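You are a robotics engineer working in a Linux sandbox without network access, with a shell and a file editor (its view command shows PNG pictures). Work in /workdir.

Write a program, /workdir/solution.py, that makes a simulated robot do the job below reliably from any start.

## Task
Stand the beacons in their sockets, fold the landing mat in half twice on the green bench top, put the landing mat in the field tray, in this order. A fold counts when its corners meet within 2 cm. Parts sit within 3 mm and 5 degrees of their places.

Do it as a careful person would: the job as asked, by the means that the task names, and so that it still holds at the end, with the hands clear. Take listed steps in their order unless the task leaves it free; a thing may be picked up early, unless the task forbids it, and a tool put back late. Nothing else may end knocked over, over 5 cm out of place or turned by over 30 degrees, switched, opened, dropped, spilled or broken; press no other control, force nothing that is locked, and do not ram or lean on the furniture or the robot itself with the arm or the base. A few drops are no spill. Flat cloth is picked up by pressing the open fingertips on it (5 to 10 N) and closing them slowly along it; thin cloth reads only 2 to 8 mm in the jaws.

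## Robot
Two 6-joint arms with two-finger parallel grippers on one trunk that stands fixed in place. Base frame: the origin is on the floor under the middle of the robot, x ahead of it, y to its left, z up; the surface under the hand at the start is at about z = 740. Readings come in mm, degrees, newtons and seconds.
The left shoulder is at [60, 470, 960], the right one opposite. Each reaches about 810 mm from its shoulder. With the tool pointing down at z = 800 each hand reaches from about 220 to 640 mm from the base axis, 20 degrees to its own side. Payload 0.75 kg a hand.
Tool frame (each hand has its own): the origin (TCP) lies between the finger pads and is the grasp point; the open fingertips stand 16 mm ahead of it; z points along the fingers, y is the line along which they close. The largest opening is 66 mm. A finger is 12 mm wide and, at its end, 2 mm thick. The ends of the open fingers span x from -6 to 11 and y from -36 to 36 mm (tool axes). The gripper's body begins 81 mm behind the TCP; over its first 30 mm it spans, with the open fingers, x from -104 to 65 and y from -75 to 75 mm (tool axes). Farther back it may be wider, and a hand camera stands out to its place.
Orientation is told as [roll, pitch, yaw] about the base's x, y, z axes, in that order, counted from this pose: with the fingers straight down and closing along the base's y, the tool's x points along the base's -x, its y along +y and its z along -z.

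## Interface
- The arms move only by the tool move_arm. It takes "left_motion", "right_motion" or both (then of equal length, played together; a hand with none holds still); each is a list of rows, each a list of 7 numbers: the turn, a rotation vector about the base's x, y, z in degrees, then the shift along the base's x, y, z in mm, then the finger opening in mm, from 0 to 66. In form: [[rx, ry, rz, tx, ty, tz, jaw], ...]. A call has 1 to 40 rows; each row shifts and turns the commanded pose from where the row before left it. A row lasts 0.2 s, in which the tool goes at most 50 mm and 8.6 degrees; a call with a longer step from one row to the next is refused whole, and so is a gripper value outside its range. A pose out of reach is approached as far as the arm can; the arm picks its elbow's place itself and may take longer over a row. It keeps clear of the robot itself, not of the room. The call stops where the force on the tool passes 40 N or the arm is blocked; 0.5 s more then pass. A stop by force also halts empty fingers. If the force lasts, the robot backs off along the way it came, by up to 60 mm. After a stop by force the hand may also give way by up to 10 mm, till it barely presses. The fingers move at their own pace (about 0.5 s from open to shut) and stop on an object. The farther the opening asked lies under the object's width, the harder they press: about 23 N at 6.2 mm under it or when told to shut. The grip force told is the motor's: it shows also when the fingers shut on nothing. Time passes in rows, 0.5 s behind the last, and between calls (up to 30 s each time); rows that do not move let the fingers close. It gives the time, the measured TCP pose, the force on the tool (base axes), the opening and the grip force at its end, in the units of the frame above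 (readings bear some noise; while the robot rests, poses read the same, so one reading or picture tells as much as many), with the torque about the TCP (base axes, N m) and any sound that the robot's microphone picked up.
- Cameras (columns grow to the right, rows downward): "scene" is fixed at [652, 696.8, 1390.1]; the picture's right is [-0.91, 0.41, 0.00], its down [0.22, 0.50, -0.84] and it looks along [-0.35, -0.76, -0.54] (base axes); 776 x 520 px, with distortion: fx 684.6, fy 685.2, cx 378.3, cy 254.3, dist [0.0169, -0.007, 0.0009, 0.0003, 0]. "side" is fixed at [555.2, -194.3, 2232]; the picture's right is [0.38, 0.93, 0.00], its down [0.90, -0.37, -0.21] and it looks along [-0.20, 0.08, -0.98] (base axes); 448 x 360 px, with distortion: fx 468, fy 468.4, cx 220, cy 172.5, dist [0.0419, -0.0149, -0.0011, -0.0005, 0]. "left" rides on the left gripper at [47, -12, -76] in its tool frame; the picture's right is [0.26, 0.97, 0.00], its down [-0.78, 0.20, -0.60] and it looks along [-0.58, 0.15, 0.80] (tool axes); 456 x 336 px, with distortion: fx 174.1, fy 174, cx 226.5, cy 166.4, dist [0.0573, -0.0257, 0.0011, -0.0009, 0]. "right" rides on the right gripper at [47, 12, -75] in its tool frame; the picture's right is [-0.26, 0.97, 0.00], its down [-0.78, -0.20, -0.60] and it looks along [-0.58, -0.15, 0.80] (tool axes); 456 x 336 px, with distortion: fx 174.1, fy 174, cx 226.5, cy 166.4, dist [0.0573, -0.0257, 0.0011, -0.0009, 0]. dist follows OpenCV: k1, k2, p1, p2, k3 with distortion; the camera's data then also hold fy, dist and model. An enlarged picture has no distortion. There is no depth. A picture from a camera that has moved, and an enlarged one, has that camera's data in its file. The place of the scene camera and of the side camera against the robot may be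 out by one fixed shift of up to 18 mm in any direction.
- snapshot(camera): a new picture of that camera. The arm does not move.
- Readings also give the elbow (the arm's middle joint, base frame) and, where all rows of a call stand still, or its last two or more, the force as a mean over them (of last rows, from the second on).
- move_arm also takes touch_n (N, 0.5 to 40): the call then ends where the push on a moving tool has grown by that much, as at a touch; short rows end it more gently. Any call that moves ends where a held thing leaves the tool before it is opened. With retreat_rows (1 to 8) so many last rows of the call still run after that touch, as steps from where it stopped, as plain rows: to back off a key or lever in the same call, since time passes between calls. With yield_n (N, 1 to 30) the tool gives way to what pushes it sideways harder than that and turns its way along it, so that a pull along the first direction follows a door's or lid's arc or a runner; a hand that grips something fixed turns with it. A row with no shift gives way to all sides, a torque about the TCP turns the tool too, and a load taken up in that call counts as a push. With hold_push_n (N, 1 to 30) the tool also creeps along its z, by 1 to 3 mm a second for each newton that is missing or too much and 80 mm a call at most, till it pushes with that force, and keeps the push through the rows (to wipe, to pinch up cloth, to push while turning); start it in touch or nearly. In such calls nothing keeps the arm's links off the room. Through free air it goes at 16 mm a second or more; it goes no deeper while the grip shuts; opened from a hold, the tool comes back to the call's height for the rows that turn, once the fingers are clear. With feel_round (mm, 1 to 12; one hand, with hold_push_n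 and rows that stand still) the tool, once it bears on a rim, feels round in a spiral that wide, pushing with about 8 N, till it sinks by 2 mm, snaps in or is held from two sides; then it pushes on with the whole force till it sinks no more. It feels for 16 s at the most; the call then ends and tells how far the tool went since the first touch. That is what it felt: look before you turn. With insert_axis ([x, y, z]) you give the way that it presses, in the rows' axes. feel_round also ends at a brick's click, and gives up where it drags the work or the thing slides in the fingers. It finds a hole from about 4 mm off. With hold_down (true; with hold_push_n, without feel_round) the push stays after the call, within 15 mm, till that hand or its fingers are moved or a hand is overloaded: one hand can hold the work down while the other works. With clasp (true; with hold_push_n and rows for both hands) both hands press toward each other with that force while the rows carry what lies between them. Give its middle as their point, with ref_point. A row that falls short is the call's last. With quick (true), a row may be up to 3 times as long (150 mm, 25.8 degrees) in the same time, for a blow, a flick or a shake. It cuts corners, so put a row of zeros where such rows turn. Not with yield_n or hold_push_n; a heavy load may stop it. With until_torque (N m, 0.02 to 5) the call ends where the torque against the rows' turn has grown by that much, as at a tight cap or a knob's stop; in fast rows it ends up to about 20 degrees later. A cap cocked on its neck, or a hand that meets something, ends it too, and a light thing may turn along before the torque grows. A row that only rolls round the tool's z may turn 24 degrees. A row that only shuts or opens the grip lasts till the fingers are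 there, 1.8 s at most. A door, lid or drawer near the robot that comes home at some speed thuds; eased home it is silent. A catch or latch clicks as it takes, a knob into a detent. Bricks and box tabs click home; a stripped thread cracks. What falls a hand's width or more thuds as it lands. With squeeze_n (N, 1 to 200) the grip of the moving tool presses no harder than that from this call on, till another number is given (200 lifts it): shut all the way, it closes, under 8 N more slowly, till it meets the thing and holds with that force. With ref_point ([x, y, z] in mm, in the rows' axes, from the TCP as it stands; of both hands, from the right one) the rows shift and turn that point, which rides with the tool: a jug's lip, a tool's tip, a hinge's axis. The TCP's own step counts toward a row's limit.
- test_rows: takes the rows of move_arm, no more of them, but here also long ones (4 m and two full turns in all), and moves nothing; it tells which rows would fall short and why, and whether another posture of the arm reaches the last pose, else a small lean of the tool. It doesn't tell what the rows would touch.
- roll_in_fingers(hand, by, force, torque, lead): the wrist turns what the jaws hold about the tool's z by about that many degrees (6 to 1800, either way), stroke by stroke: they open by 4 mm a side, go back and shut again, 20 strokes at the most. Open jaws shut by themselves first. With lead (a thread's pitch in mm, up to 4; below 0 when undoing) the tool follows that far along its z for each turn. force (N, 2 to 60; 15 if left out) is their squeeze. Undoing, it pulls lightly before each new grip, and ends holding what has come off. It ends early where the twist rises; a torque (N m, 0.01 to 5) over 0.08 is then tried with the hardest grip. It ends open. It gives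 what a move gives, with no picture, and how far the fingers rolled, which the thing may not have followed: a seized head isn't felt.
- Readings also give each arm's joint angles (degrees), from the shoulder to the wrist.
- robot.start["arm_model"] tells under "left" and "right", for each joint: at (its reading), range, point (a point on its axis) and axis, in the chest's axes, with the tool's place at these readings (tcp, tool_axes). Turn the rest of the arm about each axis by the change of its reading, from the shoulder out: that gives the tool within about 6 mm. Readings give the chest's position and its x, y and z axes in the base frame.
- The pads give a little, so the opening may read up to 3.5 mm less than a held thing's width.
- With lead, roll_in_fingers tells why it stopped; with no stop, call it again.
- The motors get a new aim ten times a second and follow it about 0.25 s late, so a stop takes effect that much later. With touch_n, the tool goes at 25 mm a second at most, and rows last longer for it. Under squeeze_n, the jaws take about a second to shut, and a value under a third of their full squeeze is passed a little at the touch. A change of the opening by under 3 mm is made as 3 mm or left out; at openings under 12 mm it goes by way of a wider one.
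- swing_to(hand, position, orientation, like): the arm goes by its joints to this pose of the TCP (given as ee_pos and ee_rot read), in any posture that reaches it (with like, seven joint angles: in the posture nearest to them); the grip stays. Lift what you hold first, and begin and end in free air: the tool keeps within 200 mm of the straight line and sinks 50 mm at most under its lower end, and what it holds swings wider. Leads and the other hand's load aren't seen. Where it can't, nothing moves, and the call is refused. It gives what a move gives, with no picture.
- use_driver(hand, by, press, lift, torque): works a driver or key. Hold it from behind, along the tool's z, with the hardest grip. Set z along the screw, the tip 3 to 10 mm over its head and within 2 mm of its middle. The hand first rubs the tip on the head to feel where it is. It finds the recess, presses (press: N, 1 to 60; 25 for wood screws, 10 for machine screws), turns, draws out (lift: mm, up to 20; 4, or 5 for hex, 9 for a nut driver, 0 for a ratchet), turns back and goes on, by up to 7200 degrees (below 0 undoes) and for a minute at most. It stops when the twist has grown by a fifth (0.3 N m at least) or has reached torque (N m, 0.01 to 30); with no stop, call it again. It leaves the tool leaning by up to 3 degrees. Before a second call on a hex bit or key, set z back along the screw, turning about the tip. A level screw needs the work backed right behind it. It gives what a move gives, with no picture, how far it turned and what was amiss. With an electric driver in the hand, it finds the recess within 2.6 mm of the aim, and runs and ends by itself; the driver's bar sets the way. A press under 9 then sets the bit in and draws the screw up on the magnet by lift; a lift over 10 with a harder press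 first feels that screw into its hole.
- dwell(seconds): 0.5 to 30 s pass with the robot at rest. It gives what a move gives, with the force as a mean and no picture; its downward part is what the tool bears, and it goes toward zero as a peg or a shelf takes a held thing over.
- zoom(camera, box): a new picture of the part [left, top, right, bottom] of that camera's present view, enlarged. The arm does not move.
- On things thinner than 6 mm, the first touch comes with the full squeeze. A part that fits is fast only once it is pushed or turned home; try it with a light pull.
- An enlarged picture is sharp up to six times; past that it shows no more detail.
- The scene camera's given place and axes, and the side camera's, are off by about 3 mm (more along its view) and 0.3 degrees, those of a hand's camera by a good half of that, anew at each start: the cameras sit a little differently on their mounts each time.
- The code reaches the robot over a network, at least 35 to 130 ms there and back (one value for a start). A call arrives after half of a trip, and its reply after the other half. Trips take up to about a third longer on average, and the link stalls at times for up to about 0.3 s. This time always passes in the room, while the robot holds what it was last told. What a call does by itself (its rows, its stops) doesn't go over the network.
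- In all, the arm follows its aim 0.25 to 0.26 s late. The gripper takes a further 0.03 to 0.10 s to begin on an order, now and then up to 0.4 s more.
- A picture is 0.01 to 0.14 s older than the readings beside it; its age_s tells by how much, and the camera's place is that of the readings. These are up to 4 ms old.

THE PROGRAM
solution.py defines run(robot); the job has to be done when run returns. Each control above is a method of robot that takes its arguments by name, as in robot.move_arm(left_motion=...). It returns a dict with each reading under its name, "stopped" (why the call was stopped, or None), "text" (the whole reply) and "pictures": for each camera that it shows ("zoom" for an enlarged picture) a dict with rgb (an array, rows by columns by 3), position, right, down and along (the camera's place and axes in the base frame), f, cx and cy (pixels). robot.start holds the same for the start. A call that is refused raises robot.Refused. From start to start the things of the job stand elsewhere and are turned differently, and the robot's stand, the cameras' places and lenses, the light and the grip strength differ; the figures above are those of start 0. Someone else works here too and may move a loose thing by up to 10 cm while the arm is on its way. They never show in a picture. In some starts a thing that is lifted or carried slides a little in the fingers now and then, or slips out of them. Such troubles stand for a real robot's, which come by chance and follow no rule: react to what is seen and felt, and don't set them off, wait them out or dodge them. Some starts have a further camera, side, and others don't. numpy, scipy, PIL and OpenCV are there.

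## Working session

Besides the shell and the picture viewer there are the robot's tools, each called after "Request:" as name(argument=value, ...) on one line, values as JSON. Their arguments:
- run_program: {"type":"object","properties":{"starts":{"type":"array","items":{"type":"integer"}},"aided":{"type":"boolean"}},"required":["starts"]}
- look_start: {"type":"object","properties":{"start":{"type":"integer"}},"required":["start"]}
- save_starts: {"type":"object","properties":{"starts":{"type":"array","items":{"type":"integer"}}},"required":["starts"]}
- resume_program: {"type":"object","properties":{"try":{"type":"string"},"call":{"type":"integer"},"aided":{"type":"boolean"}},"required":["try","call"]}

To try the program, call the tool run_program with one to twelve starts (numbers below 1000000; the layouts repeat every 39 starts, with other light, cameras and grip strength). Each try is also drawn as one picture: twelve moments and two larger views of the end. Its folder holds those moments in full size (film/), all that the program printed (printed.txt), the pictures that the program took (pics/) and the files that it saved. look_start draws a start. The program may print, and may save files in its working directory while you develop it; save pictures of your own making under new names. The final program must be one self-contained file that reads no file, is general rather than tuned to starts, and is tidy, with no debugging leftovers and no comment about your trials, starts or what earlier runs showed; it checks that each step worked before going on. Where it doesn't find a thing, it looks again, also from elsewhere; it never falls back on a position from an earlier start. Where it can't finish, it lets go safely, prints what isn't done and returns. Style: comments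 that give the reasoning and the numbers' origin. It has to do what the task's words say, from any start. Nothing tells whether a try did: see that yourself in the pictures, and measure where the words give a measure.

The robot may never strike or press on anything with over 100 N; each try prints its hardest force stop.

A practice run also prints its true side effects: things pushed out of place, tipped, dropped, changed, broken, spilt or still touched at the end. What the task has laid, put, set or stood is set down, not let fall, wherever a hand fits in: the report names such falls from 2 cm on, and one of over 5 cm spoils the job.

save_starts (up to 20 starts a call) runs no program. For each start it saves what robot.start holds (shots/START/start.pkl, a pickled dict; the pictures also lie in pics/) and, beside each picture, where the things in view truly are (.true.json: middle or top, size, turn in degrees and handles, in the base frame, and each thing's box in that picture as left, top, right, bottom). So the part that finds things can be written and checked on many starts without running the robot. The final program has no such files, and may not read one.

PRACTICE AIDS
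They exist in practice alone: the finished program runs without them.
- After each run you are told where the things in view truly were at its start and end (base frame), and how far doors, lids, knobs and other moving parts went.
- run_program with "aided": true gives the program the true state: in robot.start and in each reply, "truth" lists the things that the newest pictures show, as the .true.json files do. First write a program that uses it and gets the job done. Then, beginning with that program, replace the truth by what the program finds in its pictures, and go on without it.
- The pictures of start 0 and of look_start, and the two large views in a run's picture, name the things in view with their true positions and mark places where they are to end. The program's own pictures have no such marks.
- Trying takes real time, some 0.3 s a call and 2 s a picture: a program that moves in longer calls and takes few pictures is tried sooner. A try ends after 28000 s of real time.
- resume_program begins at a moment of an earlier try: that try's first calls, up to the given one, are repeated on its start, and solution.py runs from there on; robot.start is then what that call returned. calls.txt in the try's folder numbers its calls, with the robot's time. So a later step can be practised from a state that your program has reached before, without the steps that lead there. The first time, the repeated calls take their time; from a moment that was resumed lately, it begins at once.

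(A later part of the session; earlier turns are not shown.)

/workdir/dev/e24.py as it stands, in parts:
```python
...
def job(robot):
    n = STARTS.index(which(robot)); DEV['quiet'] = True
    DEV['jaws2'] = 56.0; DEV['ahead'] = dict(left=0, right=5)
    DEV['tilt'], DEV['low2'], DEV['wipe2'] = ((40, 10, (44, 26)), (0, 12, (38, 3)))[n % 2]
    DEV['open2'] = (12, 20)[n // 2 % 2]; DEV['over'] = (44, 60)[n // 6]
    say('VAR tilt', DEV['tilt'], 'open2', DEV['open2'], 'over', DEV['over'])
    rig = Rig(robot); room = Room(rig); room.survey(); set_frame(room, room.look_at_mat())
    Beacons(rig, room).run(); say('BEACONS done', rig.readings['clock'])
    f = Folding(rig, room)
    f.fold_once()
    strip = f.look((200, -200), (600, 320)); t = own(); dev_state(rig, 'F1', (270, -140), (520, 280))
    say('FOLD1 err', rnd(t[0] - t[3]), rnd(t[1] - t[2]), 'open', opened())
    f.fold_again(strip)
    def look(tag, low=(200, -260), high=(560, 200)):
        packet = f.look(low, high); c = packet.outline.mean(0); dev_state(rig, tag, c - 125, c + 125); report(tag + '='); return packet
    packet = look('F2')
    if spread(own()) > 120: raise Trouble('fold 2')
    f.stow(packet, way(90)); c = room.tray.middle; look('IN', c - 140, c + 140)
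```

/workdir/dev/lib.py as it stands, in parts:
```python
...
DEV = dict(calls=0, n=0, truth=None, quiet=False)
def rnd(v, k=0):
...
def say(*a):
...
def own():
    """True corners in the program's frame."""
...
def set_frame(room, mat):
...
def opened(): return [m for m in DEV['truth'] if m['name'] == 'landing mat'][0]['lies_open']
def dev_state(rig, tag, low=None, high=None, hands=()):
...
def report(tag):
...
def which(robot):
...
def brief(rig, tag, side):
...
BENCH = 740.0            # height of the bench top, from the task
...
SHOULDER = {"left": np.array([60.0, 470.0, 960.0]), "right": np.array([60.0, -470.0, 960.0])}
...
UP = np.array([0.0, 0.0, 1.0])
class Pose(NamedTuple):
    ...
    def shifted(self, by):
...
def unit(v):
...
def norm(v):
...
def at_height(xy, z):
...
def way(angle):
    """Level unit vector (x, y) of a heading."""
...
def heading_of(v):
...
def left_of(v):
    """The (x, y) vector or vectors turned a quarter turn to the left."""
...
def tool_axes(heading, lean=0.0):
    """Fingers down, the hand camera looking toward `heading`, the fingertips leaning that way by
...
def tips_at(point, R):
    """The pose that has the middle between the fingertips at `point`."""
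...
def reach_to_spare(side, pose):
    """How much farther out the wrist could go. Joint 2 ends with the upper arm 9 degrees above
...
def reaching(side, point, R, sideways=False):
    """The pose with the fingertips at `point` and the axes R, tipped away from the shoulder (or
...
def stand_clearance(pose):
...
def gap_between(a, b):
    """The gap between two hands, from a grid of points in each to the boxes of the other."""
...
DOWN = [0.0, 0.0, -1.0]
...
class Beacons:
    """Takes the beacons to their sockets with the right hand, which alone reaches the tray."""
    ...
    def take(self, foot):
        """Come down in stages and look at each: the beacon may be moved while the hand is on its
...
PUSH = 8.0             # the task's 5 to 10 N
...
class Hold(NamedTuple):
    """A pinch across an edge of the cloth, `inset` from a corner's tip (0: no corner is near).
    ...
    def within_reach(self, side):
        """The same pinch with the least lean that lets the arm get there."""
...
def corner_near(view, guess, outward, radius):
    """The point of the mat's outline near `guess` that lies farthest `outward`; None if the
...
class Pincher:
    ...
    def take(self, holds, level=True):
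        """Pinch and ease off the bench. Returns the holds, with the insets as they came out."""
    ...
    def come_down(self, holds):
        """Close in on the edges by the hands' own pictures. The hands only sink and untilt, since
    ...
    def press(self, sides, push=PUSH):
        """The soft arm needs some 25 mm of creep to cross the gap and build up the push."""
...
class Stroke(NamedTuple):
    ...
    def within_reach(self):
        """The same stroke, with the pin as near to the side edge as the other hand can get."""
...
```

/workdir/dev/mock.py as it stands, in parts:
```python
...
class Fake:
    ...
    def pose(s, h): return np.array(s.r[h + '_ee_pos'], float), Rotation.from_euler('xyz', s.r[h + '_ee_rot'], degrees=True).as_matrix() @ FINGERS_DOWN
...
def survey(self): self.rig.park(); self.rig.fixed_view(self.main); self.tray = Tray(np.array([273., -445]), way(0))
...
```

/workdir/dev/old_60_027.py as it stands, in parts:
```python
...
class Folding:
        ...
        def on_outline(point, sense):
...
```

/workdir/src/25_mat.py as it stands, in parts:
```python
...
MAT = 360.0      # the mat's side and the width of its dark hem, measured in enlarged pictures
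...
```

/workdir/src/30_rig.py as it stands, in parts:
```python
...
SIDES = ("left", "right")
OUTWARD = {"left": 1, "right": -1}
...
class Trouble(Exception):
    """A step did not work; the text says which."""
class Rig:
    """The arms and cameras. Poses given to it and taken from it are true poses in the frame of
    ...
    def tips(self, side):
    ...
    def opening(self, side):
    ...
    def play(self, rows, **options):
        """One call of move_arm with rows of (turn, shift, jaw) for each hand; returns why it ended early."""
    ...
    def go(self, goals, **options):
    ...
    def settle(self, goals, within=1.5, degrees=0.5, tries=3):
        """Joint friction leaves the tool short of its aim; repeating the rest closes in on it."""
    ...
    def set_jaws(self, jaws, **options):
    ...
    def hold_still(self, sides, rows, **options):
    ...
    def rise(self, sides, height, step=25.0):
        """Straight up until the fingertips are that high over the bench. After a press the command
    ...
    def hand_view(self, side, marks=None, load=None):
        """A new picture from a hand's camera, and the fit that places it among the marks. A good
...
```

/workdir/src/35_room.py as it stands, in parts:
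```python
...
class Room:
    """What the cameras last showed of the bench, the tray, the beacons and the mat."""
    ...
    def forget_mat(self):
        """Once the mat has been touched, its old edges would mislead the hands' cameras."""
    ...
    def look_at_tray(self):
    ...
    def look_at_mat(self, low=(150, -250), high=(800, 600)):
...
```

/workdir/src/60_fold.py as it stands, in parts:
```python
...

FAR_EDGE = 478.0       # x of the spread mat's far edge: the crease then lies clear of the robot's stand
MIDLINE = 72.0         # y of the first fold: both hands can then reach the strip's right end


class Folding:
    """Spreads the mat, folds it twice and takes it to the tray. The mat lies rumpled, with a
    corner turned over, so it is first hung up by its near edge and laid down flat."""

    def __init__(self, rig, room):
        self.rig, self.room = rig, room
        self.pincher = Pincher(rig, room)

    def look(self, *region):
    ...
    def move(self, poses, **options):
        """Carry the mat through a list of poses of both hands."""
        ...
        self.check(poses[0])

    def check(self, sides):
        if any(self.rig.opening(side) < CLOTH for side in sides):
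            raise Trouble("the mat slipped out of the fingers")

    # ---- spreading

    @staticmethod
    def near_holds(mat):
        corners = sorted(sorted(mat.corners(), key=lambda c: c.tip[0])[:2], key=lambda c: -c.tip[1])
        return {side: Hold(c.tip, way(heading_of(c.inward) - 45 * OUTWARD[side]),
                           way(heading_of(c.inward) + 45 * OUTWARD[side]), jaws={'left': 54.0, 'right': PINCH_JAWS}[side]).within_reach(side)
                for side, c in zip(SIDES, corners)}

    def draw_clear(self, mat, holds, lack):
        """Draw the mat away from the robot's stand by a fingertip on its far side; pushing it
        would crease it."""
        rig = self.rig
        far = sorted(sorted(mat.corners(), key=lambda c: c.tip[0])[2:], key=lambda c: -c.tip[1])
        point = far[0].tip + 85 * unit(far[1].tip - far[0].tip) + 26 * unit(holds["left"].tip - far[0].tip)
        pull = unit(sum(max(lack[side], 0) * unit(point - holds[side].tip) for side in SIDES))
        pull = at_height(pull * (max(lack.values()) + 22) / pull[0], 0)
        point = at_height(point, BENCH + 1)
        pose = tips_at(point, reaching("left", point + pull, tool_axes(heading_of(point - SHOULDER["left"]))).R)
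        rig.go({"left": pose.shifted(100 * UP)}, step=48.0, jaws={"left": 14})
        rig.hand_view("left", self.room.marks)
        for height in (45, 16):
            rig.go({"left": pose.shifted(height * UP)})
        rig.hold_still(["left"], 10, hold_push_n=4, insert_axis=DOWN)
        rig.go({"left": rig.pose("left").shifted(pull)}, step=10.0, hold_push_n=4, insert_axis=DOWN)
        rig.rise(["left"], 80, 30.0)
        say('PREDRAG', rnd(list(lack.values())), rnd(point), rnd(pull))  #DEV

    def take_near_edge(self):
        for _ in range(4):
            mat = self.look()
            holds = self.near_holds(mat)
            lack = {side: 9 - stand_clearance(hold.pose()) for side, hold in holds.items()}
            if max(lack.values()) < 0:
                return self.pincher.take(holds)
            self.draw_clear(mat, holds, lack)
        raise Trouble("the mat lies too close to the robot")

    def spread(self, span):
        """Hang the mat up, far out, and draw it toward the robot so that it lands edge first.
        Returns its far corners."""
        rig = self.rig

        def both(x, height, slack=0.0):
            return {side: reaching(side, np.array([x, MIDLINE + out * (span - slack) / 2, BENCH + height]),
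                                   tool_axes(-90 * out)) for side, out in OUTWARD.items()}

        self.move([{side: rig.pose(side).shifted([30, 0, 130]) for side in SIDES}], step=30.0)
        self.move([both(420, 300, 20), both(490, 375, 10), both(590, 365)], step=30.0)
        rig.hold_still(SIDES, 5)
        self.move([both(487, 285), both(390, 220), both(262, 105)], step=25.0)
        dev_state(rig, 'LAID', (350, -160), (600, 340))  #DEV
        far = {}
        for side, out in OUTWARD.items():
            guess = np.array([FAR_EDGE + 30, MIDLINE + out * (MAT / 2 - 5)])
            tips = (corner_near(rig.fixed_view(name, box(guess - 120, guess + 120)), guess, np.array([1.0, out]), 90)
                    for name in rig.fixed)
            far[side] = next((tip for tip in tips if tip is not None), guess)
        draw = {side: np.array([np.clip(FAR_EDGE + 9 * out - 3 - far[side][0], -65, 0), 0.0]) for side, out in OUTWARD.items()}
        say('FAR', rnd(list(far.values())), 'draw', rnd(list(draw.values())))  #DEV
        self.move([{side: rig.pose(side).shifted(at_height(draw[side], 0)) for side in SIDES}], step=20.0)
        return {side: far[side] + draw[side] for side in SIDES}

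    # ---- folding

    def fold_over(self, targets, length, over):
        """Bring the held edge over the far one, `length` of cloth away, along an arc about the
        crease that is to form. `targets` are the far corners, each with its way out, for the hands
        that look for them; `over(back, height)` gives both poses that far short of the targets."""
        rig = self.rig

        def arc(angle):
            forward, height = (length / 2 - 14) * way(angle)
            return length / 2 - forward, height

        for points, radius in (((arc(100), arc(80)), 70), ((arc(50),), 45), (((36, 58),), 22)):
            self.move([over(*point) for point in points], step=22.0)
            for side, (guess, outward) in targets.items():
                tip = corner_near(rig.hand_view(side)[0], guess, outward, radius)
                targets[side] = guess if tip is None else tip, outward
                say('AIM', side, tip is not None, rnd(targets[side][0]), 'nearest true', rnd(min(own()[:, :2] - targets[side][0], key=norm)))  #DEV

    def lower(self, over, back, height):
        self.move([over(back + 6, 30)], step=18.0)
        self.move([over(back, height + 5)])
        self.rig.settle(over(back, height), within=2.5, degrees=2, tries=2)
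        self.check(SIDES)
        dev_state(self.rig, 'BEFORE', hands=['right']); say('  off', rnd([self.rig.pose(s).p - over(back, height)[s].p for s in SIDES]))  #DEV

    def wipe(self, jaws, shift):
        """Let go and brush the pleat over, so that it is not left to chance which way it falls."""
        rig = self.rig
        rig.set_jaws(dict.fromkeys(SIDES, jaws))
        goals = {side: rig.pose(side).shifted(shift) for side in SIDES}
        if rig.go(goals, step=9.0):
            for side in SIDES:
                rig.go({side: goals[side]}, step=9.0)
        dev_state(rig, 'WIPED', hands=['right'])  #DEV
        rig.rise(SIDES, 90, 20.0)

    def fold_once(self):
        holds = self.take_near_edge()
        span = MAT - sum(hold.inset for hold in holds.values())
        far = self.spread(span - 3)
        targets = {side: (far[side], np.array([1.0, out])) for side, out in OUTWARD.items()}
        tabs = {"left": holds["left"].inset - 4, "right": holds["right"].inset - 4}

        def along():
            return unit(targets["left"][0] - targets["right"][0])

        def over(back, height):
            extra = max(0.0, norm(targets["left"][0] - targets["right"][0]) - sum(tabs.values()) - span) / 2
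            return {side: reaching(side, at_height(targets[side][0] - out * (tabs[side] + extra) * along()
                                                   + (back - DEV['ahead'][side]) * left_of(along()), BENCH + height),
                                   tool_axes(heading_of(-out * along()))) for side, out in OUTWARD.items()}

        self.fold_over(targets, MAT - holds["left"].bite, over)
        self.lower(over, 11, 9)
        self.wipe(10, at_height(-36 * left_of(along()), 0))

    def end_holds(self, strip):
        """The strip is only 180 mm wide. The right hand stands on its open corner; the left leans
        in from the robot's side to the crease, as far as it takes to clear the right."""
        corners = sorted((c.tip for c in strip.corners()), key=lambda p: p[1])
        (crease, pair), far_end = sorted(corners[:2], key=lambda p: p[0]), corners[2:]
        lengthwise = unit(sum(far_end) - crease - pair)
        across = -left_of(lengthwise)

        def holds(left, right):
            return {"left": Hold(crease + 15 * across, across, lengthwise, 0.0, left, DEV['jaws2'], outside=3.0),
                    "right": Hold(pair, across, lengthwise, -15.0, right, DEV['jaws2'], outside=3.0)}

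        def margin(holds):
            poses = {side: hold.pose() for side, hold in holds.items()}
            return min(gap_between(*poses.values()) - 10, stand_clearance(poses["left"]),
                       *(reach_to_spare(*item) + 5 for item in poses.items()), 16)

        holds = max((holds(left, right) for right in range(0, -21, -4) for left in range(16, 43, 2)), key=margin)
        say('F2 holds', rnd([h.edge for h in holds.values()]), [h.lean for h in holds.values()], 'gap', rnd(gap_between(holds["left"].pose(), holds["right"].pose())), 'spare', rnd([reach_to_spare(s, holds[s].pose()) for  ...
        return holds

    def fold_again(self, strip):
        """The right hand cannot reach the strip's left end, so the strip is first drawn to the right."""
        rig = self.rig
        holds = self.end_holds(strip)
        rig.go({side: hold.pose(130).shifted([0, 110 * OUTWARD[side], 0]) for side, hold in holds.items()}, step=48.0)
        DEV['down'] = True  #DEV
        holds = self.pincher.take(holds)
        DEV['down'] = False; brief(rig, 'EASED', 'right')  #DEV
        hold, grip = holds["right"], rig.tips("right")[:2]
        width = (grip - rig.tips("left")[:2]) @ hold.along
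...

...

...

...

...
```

```bash
cd /workdir && cp src/60_fold.py dev/old_60_036.py && cat > /tmp/new60.py <<'EOF'
import re
s = open('/workdir/src/60_fold.py').read()
head = s[:s.index('    def spread(self, span):')]
head = head.replace('''FAR_EDGE = 478.0       # x of the spread mat's far edge: the crease then lies clear of the robot's stand
MIDLINE = 72.0         # y of the first fold: both hands can then reach the strip's right end
''', '''OPEN_EDGE = 300.0      # x of the strip's open edge: a hand that leans there clears the robot's stand
MIDLINE = -50.0        # y of the strip's middle: both hands can reach it
''')
body = '''    @staticmethod
    def abreast(span, x, height):
        """Both hands side by side, `span` apart, as they hold the mat's full width."""
        return {side: reaching(side, np.array([x, MIDLINE + out * span / 2, BENCH + height]), tool_axes(-90 * out))
                for side, out in OUTWARD.items()}

    def carry(self, span, points, step):
        self.move([self.abreast(span, *point) for point in points], step=step)

    def spread(self, span):
        """Hang the mat up, far out, and draw it toward the robot so that it lands edge first."""
        rig = self.rig
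        self.move([{side: rig.pose(side).shifted([30, 0, 130]) for side in SIDES}], step=30.0)
        self.move([self.abreast(span - 20, 420, 300), self.abreast(span - 10, 490, 375), self.abreast(span, 590, 365)], step=30.0)
        rig.hold_still(SIDES, 5)
        self.carry(span, ((487, 285), (390, 220), (290, 130)), 25.0)

    # ---- folding

    def let_go(self, jaws):
        self.rig.set_jaws(dict.fromkeys(SIDES, jaws))
        self.rig.rise(SIDES, 90, 20.0)

    def fold_once(self):
        rig = self.rig
        holds = self.take_near_edge()
        span = MAT - sum(hold.inset for hold in holds.values()) - 3
        self.spread(span)
        dev_state(rig, 'LAID')  #DEV
        if DEV['f1'] == 'mid':
            return self.fold_by_middle(span)
        self.carry(span, ((255, 250), (OPEN_EDGE - 68, 365)), 20.0)
        rig.hold_still(SIDES, 6)
        dev_state(rig, 'HANG1')  #DEV
        self.carry(span, ((OPEN_EDGE + 35, 285), (OPEN_EDGE + 132, 220), (OPEN_EDGE + 210, 150)), 25.0)
        dev_state(rig, 'HALF', (230, -270), (420, 170))  #DEV
        targets = {side: np.array([OPEN_EDGE, MIDLINE + out * (MAT / 2 - 5)]) for side, out in OUTWARD.items()}
        tabs = {side: hold.inset for side, hold in holds.items()}
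        half = (MAT - holds["left"].bite) / 2

        def over(back, height):
            edge = targets["left"] - targets["right"]
            along, extra = unit(edge), max(0.0, norm(edge) - sum(tabs.values()) - span - 3) / 2
            return {side: reaching(side, at_height(targets[side] - out * (tabs[side] + extra) * along - back * left_of(along), BENCH + height),
                                   tool_axes(heading_of(-out * along))) for side, out in OUTWARD.items()}

        def arc(angle):
            forward, height = (half - 14) * way(angle)
            return half - forward, height

        for points, radius in (((arc(100), arc(80)), 80), ((arc(50),), 45), (((36, 58),), 22)):
            self.move([over(*point) for point in points], step=22.0)
            for side, out in OUTWARD.items():
                tip = corner_near(rig.hand_view(side)[0], targets[side], np.array([-1.0, out]), radius)
                targets[side] = targets[side] if tip is None else tip
                say('AIM', side, tip is not None, rnd(targets[side]), 'nearest true', rnd(min(own()[:, :2] - targets[side], key=norm)))  #DEV
        self.move([over(10, 30)], step=18.0)
        self.move([over(4, 13)])
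        rig.settle(over(4, 8), within=2.5, degrees=2, tries=2)
        dev_state(rig, 'BEFORE', hands=['right'])  #DEV
        self.let_go(12)

    def fold_by_middle(self, span):
        rig = self.rig
        self.carry(span, ((270, 60), (268, 14)), 20.0)
        rig.settle(self.abreast(span, 268, 8), within=3, degrees=2, tries=2)
        dev_state(rig, 'BEFORE')  #DEV
        self.let_go(12)
        mat = self.look((200, -320), (680, 220))
        dev_state(rig, 'FLAT', (240, -250), (620, 150))  #DEV
        corners = sorted((c.tip for c in mat.corners()), key=lambda p: -p[1])
        holds = {}
        for side, ends in zip(SIDES, (corners[:2], corners[2:])):
            near, far = sorted(ends, key=lambda p: p[0])
            lengthwise = unit(far - near)
            inward = -OUTWARD[side] * left_of(lengthwise)
            holds[side] = Hold(on_outline(mat, (near + far) / 2, -inward) + 13 * inward, inward, lengthwise, 0.0, jaws=54.0, on_edge=False).within_reach(side)
        self.pincher.take(holds)
        say('  mids', rnd((own()[0] + own()[3]) / 2), rnd((own()[1] + own()[2]) / 2))  #DEV
        span = norm((rig.tips("left") - rig.tips("right"))[:2]) + 2
        x = (rig.tips("left")[0] + rig.tips("right")[0]) / 2
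        self.carry(span, ((x, 80), (x - 30, 165), (OPEN_EDGE - 60, 165)), 20.0)
        rig.hold_still(SIDES, 4)
        dev_state(rig, 'HANG1')  #DEV
        self.carry(span, ((OPEN_EDGE + 10, 112), (OPEN_EDGE + 65, 72), (OPEN_EDGE + 118, 30)), 20.0)
        rig.settle(self.abreast(span, OPEN_EDGE + 135, 10), within=4, degrees=3, tries=2)
        dev_state(rig, 'LAID1')  #DEV
        self.let_go(20)

    def middle_holds(self, strip, lift):
        """The strip is only 155 mm wide. The right hand stands near its crease; the left leans in
        from the robot's side, as far as it takes to clear the right."""
        corners = sorted((c.tip for c in strip.corners()), key=lambda p: p[1])
        (open_r, crease_r), (open_l, crease_l) = (sorted(two, key=lambda p: p[0]) for two in (corners[:2], corners[2:]))
        lengthwise = unit(crease_l + open_l - crease_r - open_r)
        across = -left_of(lengthwise)
        near, far = (open_l + open_r) / 2 + DEV['depth'] * across, on_outline(strip, (crease_l + crease_r) / 2, across) - 15 * across

        def holds(left, right):
            return {"left": Hold(near, across, lengthwise, 0.0, left, DEV['midjaws'], on_edge=False),
                    "right": Hold(far, across, lengthwise, 0.0, right, 54.0, on_edge=False)}

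        def margin(holds):
            left, right = (hold.pose() for hold in holds.values())
            return min(gap_between(left, right) - 14, gap_between(left, right.shifted(lift * UP)) - 14, stand_clearance(left),
                       reach_to_spare("left", left), reach_to_spare("right", right), 14)

        holds = max((holds(left, right) for right in range(0, -21, -4) for left in range(16, 43, 2)), key=margin)
        say('F2 holds', rnd([h.edge for h in holds.values()]), [h.lean for h in holds.values()], 'margin', rnd(margin(holds)), 'gap', rnd(gap_between(holds["left"].pose(), holds["right"].pose(lift))), 'spare', rnd([reach_to_spare(s, holds[s].pose()) for s in SIDES]), 'stand', rnd(stand_clearance(holds['left'].pose())), 'true mid', rnd((own()[0] + own()[1]) / 2), rnd((own()[2] + own()[3]) / 2))  #DEV
        return holds

    def fold_again(self, strip):
        rig = self.rig
        holds = self.middle_holds(strip, DEV['lift'])
        rig.go({"left": holds["left"].pose(130).shifted([0, 200, 0]), "right": holds["right"].pose(130)}, step=48.0)
        self.pincher.take({"right": holds["right"]})
        rig.rise(["right"], DEV['lift'], 12.0)
        dev_state(rig, 'RIDGE', holds['left'].edge - [40, 190], holds['left'].edge + [150, 190])  #DEV
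        self.pincher.take({"left": holds["left"]})
        dev_state(rig, 'BOTH')  #DEV
        span, (x, y) = norm((rig.tips("left") - rig.tips("right"))[:2]) + 3, rig.tips("left")[:2]

        def both(y, height):
            return {side: reaching(side, np.array([x + (side == "right") * span, y, BENCH + height]), tool_axes(0, holds[side].lean), True)
                    for side in SIDES}

        self.move([both(y, 70)], step=20.0)
        self.move([both(y, 165), both(60, 165)], step=25.0)
        rig.settle(both(60, 165), within=4, degrees=3, tries=2)
        dev_state(rig, 'HANG2', (x - 60, 0), (x + 160, 120))  #DEV
        for y, height in ((5, 120), (-50, 80), (-105, 34)):
            self.move([both(y, height)], step=20.0)
        rig.settle(both(-120, 12), within=4, degrees=3, tries=2)
        dev_state(rig, 'LAID2')  #DEV
        self.let_go(20)

    def squeeze(self, tip, inward, jaws, floor=BENCH, sides=SIDES):
        """With the outer finger on a corner that stands out, shut the fingers."""
        rig = self.rig
        options = [(side, Hold(tip + jaws / 2 * inward, sense * left_of(inward), inward, 0.0, jaws=jaws, tilt=0.0, floor=floor, on_edge=False).within_reach(side))
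                   for side in sides for sense in (1, -1) if sense * left_of(inward) @ unit(tip - SHOULDER[side][:2]) > -0.3]
        side, hold = min(options, key=lambda o: abs(o[1].lean) + 20 * max(0, 18 - reach_to_spare(o[0], o[1].pose())))
        self.pincher.press(self.pincher.come_down({side: hold}))
        brief(rig, 'DOWN %s %s %.0f off %s tilt %.1f T %.2f' % (side, rnd(inward, 2), jaws, rnd(rig.tips(side)[:2] - hold.edge), np.degrees(np.arcsin(rig.pose(side).R[:, 2] @ at_height(inward, 0))), np.array(rig.readings[side + "_torque"]) @ hold.axis), side)  #DEV
        rig.play({side: [(np.zeros(3), np.zeros(3), jaw) for jaw in (*np.arange(jaws - 4, 13, -4), 0, 0)]},
                 hold_push_n=PUSH, insert_axis=DOWN)
        brief(rig, 'SHUT %.1f' % rig.opening(side), side)  #DEV
        rig.rise([side], floor - BENCH + 9, 10.0)
        rig.set_jaws({side: 14})
        rig.rise([side], 70, 20.0)
        self.room.forget_mat()

    # ---- into the tray

    def stow(self, packet):
        """Taken by its last crease, the packet trails with its layers in place."""
        rig, room = self.rig, self.room
        corners = sorted((c.tip for c in packet.corners()), key=lambda p: p[1])
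        near, far = sorted(corners[:2], key=lambda p: p[0])
        along = way(np.clip(heading_of(far - near), -25, 25))
        inward = left_of(along)
        depth = (np.mean(corners[2:], 0) - (near + far) / 2) @ inward
        room.look_at_tray()
        self.pincher.take({"right": Hold((near + far) / 2, along, inward, 0.0, jaws=34.0, tilt=0.0, outside=6.0).within_reach("right")}, level=False)
        tray, start = room.tray, rig.tips("right")[:2] - room.tray.middle
        start = np.array([start @ tray.ahead, start @ left_of(tray.ahead)])
        end = np.array([12.0, -(depth / 2 + 12)])

        def at(left, height):
            ahead = np.interp(left, (end[1], start[1]), (end[0], start[0]))
            return {"right": tips_at(at_height(tray.middle + ahead * tray.ahead + left * left_of(tray.ahead), BENCH + height),
                                     tool_axes(heading_of(tray.ahead)))}

        dev_state(rig, 'SPINE'); report('S0=')  #DEV
        rig.rise(["right"], 22)
        self.move([at(min(235, start[1] - 10), 26), at(150, 54), at(0, 54), at(end[1] + 15, 36)], step=15.0)
        rig.settle(at(end[1], 16), within=3, degrees=2)
        rig.set_jaws({"right": 20})
        rig.rise(["right"], 90, 20.0)
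'''
helper = '''def on_outline(mat, point, outward):
    """Where the line from a point leaves the mat."""
    d = mat.outline - point
    return point + np.max(d[np.abs(d @ left_of(outward)) < 3] @ outward) * outward


class Folding:'''
open('/workdir/src/60_fold.py', 'w').write(head.replace('class Folding:', helper) + body)
EOF
python3 /tmp/new60.py
cat > dev/e25.py <<'EOF'
STARTS = [1, 17, 3, 6, 7, 20, 11, 14, 16, 19, 24, 33]
def run(robot):
    try: job(robot)
    except Trouble as t: say('GAVE UP', t); print('GAVE UP', t)
def job(robot):
    n = STARTS.index(which(robot)); DEV['quiet'] = True
    DEV['f1'] = ('rev', 'mid')[n % 2]; DEV['lift'] = (28, 48)[n // 2 % 2]; DEV['midjaws'] = 60.0; DEV['depth'] = 26; most = (30, 36, 24)[n // 4]
    say('VAR', DEV['f1'], DEV['lift'], most)
    rig = Rig(robot); room = Room(rig); room.survey(); set_frame(room, room.look_at_mat())
    Beacons(rig, room).run(); say('BEACONS done', rig.readings['clock'])
    f = Folding(rig, room)
    f.fold_once()
    strip = f.look((200, -300), (560, 200)); t = own(); dev_state(rig, 'F1', (260, -250), (490, 150))
    say('FOLD1 err', rnd(t[0] - t[3]), rnd(t[1] - t[2]), 'open', opened())
    f.fold_again(strip)
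    def look(tag, low=(200, -260), high=(560, 160)):
        packet = f.look(low, high); c = own()[:, :2].mean(0) + [50, -50]; dev_state(rig, tag, c - 105, c + 105); report(tag + '='); return packet
    packet = look('F2')
    if spread(own()) > 80: raise Trouble('fold 2')
    f.stow(packet); c = room.tray.middle; look('IN', c - 140, c + 140)
    a, b = np.array([-1.0, 0.0]), np.array([0.0, 1.0])
    for k in range(3):
        t = own()[:, :2]
        if spread(own()) <= 13: break
        u, v = (a, b) if np.ptp(t @ a) > np.ptp(t @ b) else (b, a)
        tip = (np.max(t @ u) - 2) * u + (np.clip(np.min(t @ v), t[np.argmax(t @ u)] @ v - 16, t[np.argmax(t @ u)] @ v - 4)) * v
        f.squeeze(tip, -u, float(np.clip(np.ptp(t @ u) + 6, 20, most)), 744.0, ['right'])
        rig.go({'right': rig.pose('right').shifted([0, 0, 50])}); dev_state(rig, 'Q%d' % k, hands=['right']); report('Q%d=' % k)
    look('END', c - 140, c + 140)
EOF
cat dev/mock.py | head -80; cat src/25_mat.py src/35_room.py
```

```text
"""Dry run of the cloth code on an ideal robot with drawn pictures: catches typos only."""
import sys, os, pickle, numpy as np
os.makedirs('/tmp/mock', exist_ok=True); os.chdir('/tmp/mock'); os.system('rm -f *')
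exec(open('/workdir/solution.py').read())
st = pickle.load(open('/workdir/shots/1/start.pkl', 'rb'))
SH = dict(flat=[(301, 219), (331, -110), (660, -80), (630, 250)], strip=[(298, 246), (298, -100), (478, -100), (478, 246)], packet=[(298, 90), (298, -90), (478, -90), (478, 90)])
class Fake:
    class Refused(Exception): pass
    def __init__(s):
        s.start = dict(st); s.r = {k: v for k, v in st.items() if k != 'pictures'}; s.shape = 'flat'; s.start['truth'] = s.truth(); s.tq = 0
        s.cam = {}
        for h in SIDES:
            p, R = s.pose(h); c = st['pictures'][h]
            s.cam[h] = R.T @ (np.array(c['position']) - p), np.array([c[k] for k in ('right', 'down', 'along')]) @ R
    def truth(s): return [dict(name='landing mat', own_corners=[[*p, 740] for p in (SH[s.shape] if s.shape != 'packet' else [(435, 10), (405, 0), (415, -10), (420, 5)])], top_z=750, lies_open=.5)]
    def pose(s, h): return np.array(s.r[h + '_ee_pos'], float), Rotation.from_euler('xyz', s.r[h + '_ee_rot'], degrees=True).as_matrix() @ FINGERS_DOWN
    def move_arm(s, left_motion=None, right_motion=None, **o):
        assert left_motion is None or right_motion is None or len(left_motion) == len(right_motion)
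        for h, rows in zip(SIDES, (left_motion, right_motion)):
            if rows is None: continue
            assert 1 <= len(rows) <= 40; p, R = s.pose(h)
            for r in rows:
                assert norm(r[:3]) <= 8.6 and norm(r[3:6]) <= 50 and 0 <= r[6] <= 66, r
                p = p + r[3:6]; R = turn(r[:3]) @ R
            if 'hold_push_n' in o: p[2] = 740 - 16 * R[2, 2]
            w = np.array(rows[0][:3]); s.r[h + '_torque'] = list(-0.4 * unit(w) * (R[:, 2] @ np.cross(unit(w), UP) < 0))
            s.r[h + '_ee_pos'] = list(p); s.r[h + '_ee_rot'] = list(Rotation.from_matrix(R @ FINGERS_DOWN).as_euler('xyz', degrees=True))
            s.r[h + '_opening'] = max(rows[-1][6], 1.7); s.r[h + '_finger_force'] = 16; n = len(rows)
        s.r['clock'] += 0.2 * n + 0.5
        if left_motion and right_motion and s.r['left_opening'] < 2:
            if s.shape == 'flat' and s.r['left_ee_pos'][2] > 1000: s.shape = 'strip'
            if s.shape == 'strip' and norm(s.pose("left")[0] - s.pose("right")[0]) < 160 and s.r["left_ee_pos"][2] > 840 and s.r['right_opening'] < 2: s.shape = 'packet'
        if s.shape == 'drag' and s.r['left_opening'] > 5: s.shape = 'packet'
        return dict(s.r, stopped=None, text='')
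    def dwell(s, seconds): return dict(s.r, stopped=None, text='')
    def draw(s, c):
        v = View(c); w, h = v.size; u, t = np.meshgrid(np.arange(w * 1.), np.arange(h * 1.)); P = v.on_plane(np.c_[u.ravel(), t.ravel()])[:, :2]
        q = np.array(SH[s.shape], float); d = np.min([(P - a) @ left_of(unit(b - a)) for a, b in zip(q, np.roll(q, -1, 0))], 0)
        im = np.where((d > 8)[:, None], [230, 105, 50], np.where((d > 0)[:, None], [60, 60, 62], [90, 125, 108]))
        return dict(c, rgb=im.reshape(h, w, 3).astype(np.uint8))
    def snapshot(s, camera):
        c = dict(st['pictures'][camera])
        if camera in SIDES:
            p, R = s.pose(camera); c['position'] = p + R @ s.cam[camera][0]; c['right'], c['down'], c['along'] = s.cam[camera][1] @ R.T
        return dict(pictures={camera: s.draw(c)}, truth=s.truth())
    def zoom(s, camera, box):
        c = dict(st['pictures'][camera]); k = c['rgb'].shape[1] / (box[2] - box[0]); c.update(f=c['f'] * k, fy=c['f'] * k, cx=(c['cx'] - box[0]) * k, cy=(c['cy'] - box[1]) * k, dist=[0] * 5)
        return dict(pictures={'zoom': s.draw(c)}, truth=s.truth())
def survey(self): self.rig.park(); self.rig.fixed_view(self.main); self.tray = Tray(np.array([273., -445]), way(0))
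Room.survey = survey; Room.look_at_tray = lambda self: None; Beacons.run = lambda self: None; Beacons.check = lambda self: None
if 'STARTS' in globals():
    for n in map(int, sys.argv[1:] or [0]):
        which = lambda robot: STARTS[n]; run(Fake())
else: run(Fake())


# ---------------------------------------------------------------- the mat in a plan

MAT = 360.0      # the mat's side and the width of its dark hem, measured in enlarged pictures
HEM = 8.0


class Corner(NamedTuple):
    """A corner of the mat's outline: its tip and the directions of its two edges. Seen from the
    tip, `port` is the edge on the left."""
    tip: np.ndarray
    port: np.ndarray
    starboard: np.ndarray

    @property
    def inward(self):
        return unit(self.port + self.starboard)


class Mat:
    """The mat's outline in a plan: the largest orange patch with its print and its hem."""

    def __init__(self, plan):
        self.plan = plan
        self.outline = None
        count, labels, stats, _ = cv2.connectedComponentsWithStats(
            morph(morph(plan.masks[ORANGE], cv2.MORPH_OPEN, 1), cv2.MORPH_CLOSE, 12).astype(np.uint8))
        if count < 2 or stats[1:, cv2.CC_STAT_AREA].max() < 2000:
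            return
        cloth = labels == 1 + stats[1:, cv2.CC_STAT_AREA].argmax()
        # At a square corner the hem reaches 1.4 times its width beyond the orange.
        hem = morph(cloth, cv2.MORPH_DILATE, int(1.5 * HEM) + 2) & ~plan.masks[GREEN] & ~plan.masks[AMBER] & plan.known
        rim = max(cv2.findContours(morph(cloth | hem, cv2.MORPH_OPEN, 1).astype(np.uint8), cv2.RETR_EXTERNAL,
                                   cv2.CHAIN_APPROX_NONE)[0], key=cv2.contourArea)
        if cv2.contourArea(rim, True) < 0:
            rim = rim[::-1]
        self.mask = cv2.fillPoly(np.zeros(cloth.shape, np.uint8), [rim], 1) > 0
        self.outline = rim[:, 0] + plan.low     # counterclockwise
        self.area = float(self.mask.sum())
        self.middle = np.argwhere(self.mask).mean(0)[::-1] + plan.low
        self.whole = not (morph(self.mask, cv2.MORPH_DILATE, 4) & ~plan.known).any()

    def corners(self):
        """The four corners of the largest quadrilateral in the outline, counterclockwise."""
        hull = np.sort(cv2.convexHull(self.outline.astype(np.float32), returnPoints=False)[:, 0])
        points = self.outline[hull]
        best, picked = -1.0, None
        for i in range(len(points)):
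            for j in range(i + 2, len(points)):
                height = (points - points[i]) @ left_of(points[j] - points[i])
                if np.ptp(height) > best:
                    best, picked = np.ptp(height), (i, j, height.argmin(), height.argmax())
        return [self.corner_at(hull[k]) for k in sorted(picked)]

    def corner_at(self, index):
        n = len(self.outline)
        tip = self.outline[index]
        edges = []
        for sense in (-1, 1):
            run = self.outline[(index + sense * np.arange(1, 70)) % n]
            run = run[(norm(run - tip) > 6) & (norm(run - tip) < 50)]
            edges.append(unit(run.mean(0) - tip) if len(run) else unit(self.middle - tip))
        return Corner(tip.astype(float), *edges)


# ---------------------------------------------------------------- what lies where

def box(low, high, z=BENCH):
    return np.array([(x, y, z) for x in (low[0], high[0]) for y in (low[1], high[1])], float)


class Room:
    """What the cameras last showed of the bench, the tray, the beacons and the mat."""

    def __init__(self, rig):
        self.rig = rig
        self.main = next(iter(rig.fixed))
        self.bench = self.cloth = np.zeros((0, 7))
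        self.tray, self.beacons = None, []

    @property
    def marks(self):
        return np.vstack([self.bench, self.cloth] + ([self.tray.marks()] if self.tray else []))

    def forget_mat(self):
        """Once the mat has been touched, its old edges would mislead the hands' cameras."""
        self.cloth = self.cloth[:0]

    def survey(self):
        rig = self.rig
        rig.park()
        whole = rig.fixed_view(self.main)
        self.bench = bench_marks(whole)
        self.cloth = edge_marks(whole, ORANGE, 9.0)
        for name in rig.fixed:
            if name != self.main:
                other = rig.fixed_view(name)
                rig.fixed_fits[name] = locate(other, self.marks, other.eye, (0.5, 15.0), (20, 12, 8, 5, 4))
                other.correct(turn(rig.fixed_fits[name].turn), rig.fixed_fits[name].shift, other.eye)  #DEV
                log_fit(rig, name, other, self.marks, rig.fixed_fits[name])  #DEV
        self.look_at_tray()

    def views_of(self, low, high, marks):
        """Pictures of a part of the bench, one after another for as long as more are asked for:
        from the fixed cameras, then from the right hand held high over it."""
        for name in self.rig.fixed:
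            yield self.rig.fixed_view(name, box(low, high))
        for y in (-480.0, -250.0):
            self.rig.go({"right": Pose(np.array([340.0, y, 1040.0]), tool_axes(0, -15))}, step=48.0)
            yield self.rig.hand_view("right", marks)[0]

    def look_at_tray(self):
        low, high = (150, -800), (600, -150)
        for view in self.views_of(low, high, np.vstack([self.bench, self.cloth])):
            tray = find_tray(view, low, high)
            if tray and view.name in self.rig.fixed:
                view = self.rig.fixed_view(view.name, box(tray.middle - 200, tray.middle + 160))
            tray = tray and fit_tray(view, tray)
            if tray:
                self.tray = tray
                say('tray', view.name, rnd(tray.origin, 1), rnd(heading_of(tray.ahead), 1))  #DEV
                return
        raise Trouble("the field tray was not found")

    def look_at_beacons(self):
        self.beacons = []
        for view in self.views_of((170, -800), (800, 100), self.marks):
            for foot in find_domes(view):
                if all(norm(foot - other) > 30 for other in self.beacons):
                    fitted = fit_dome(view, foot + 4 * UP * self.tray.covers(foot), 0.5)
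                    self.beacons.append(foot if fitted is None else fitted)
            if len(self.beacons) >= 3:
                break
        say('beacons', rnd(self.beacons))  #DEV

    def free_spot(self, near):
        """The place on bare bench, 55 mm from everything, that is nearest to `near`."""
        low, high = near - 200, near + 200
        plan = Plan([self.rig.fixed_view(name, box(low, high)) for name in self.rig.fixed], low, high)
        spots = np.argwhere(morph(plan.masks[GREEN] | ~plan.known, cv2.MORPH_ERODE, 55))[:, ::-1] + plan.low
        spots = spots[(spots[:, 0] > 280) & ~self.tray.covers(spots, 55)]
        return at_height(spots[norm(spots - near).argmin()] if len(spots) else near, BENCH)

    def look_at_mat(self, low=(150, -250), high=(800, 600)):
        views = [self.rig.fixed_view(name, box(low, high)) for name in self.rig.fixed]
        self.cloth = edge_marks(views[0], ORANGE, 9.0)
        mat = Mat(Plan(views, low, high))
        if mat.outline is not None: save_plan('mat', mat.plan, [mat.outline], [c.tip for c in mat.corners()]); say('mat', rnd([c.tip for c in mat.corners()]), 'area %.2f' % (mat.area / MAT**2), mat.whole)  #DEV
        return mat
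```

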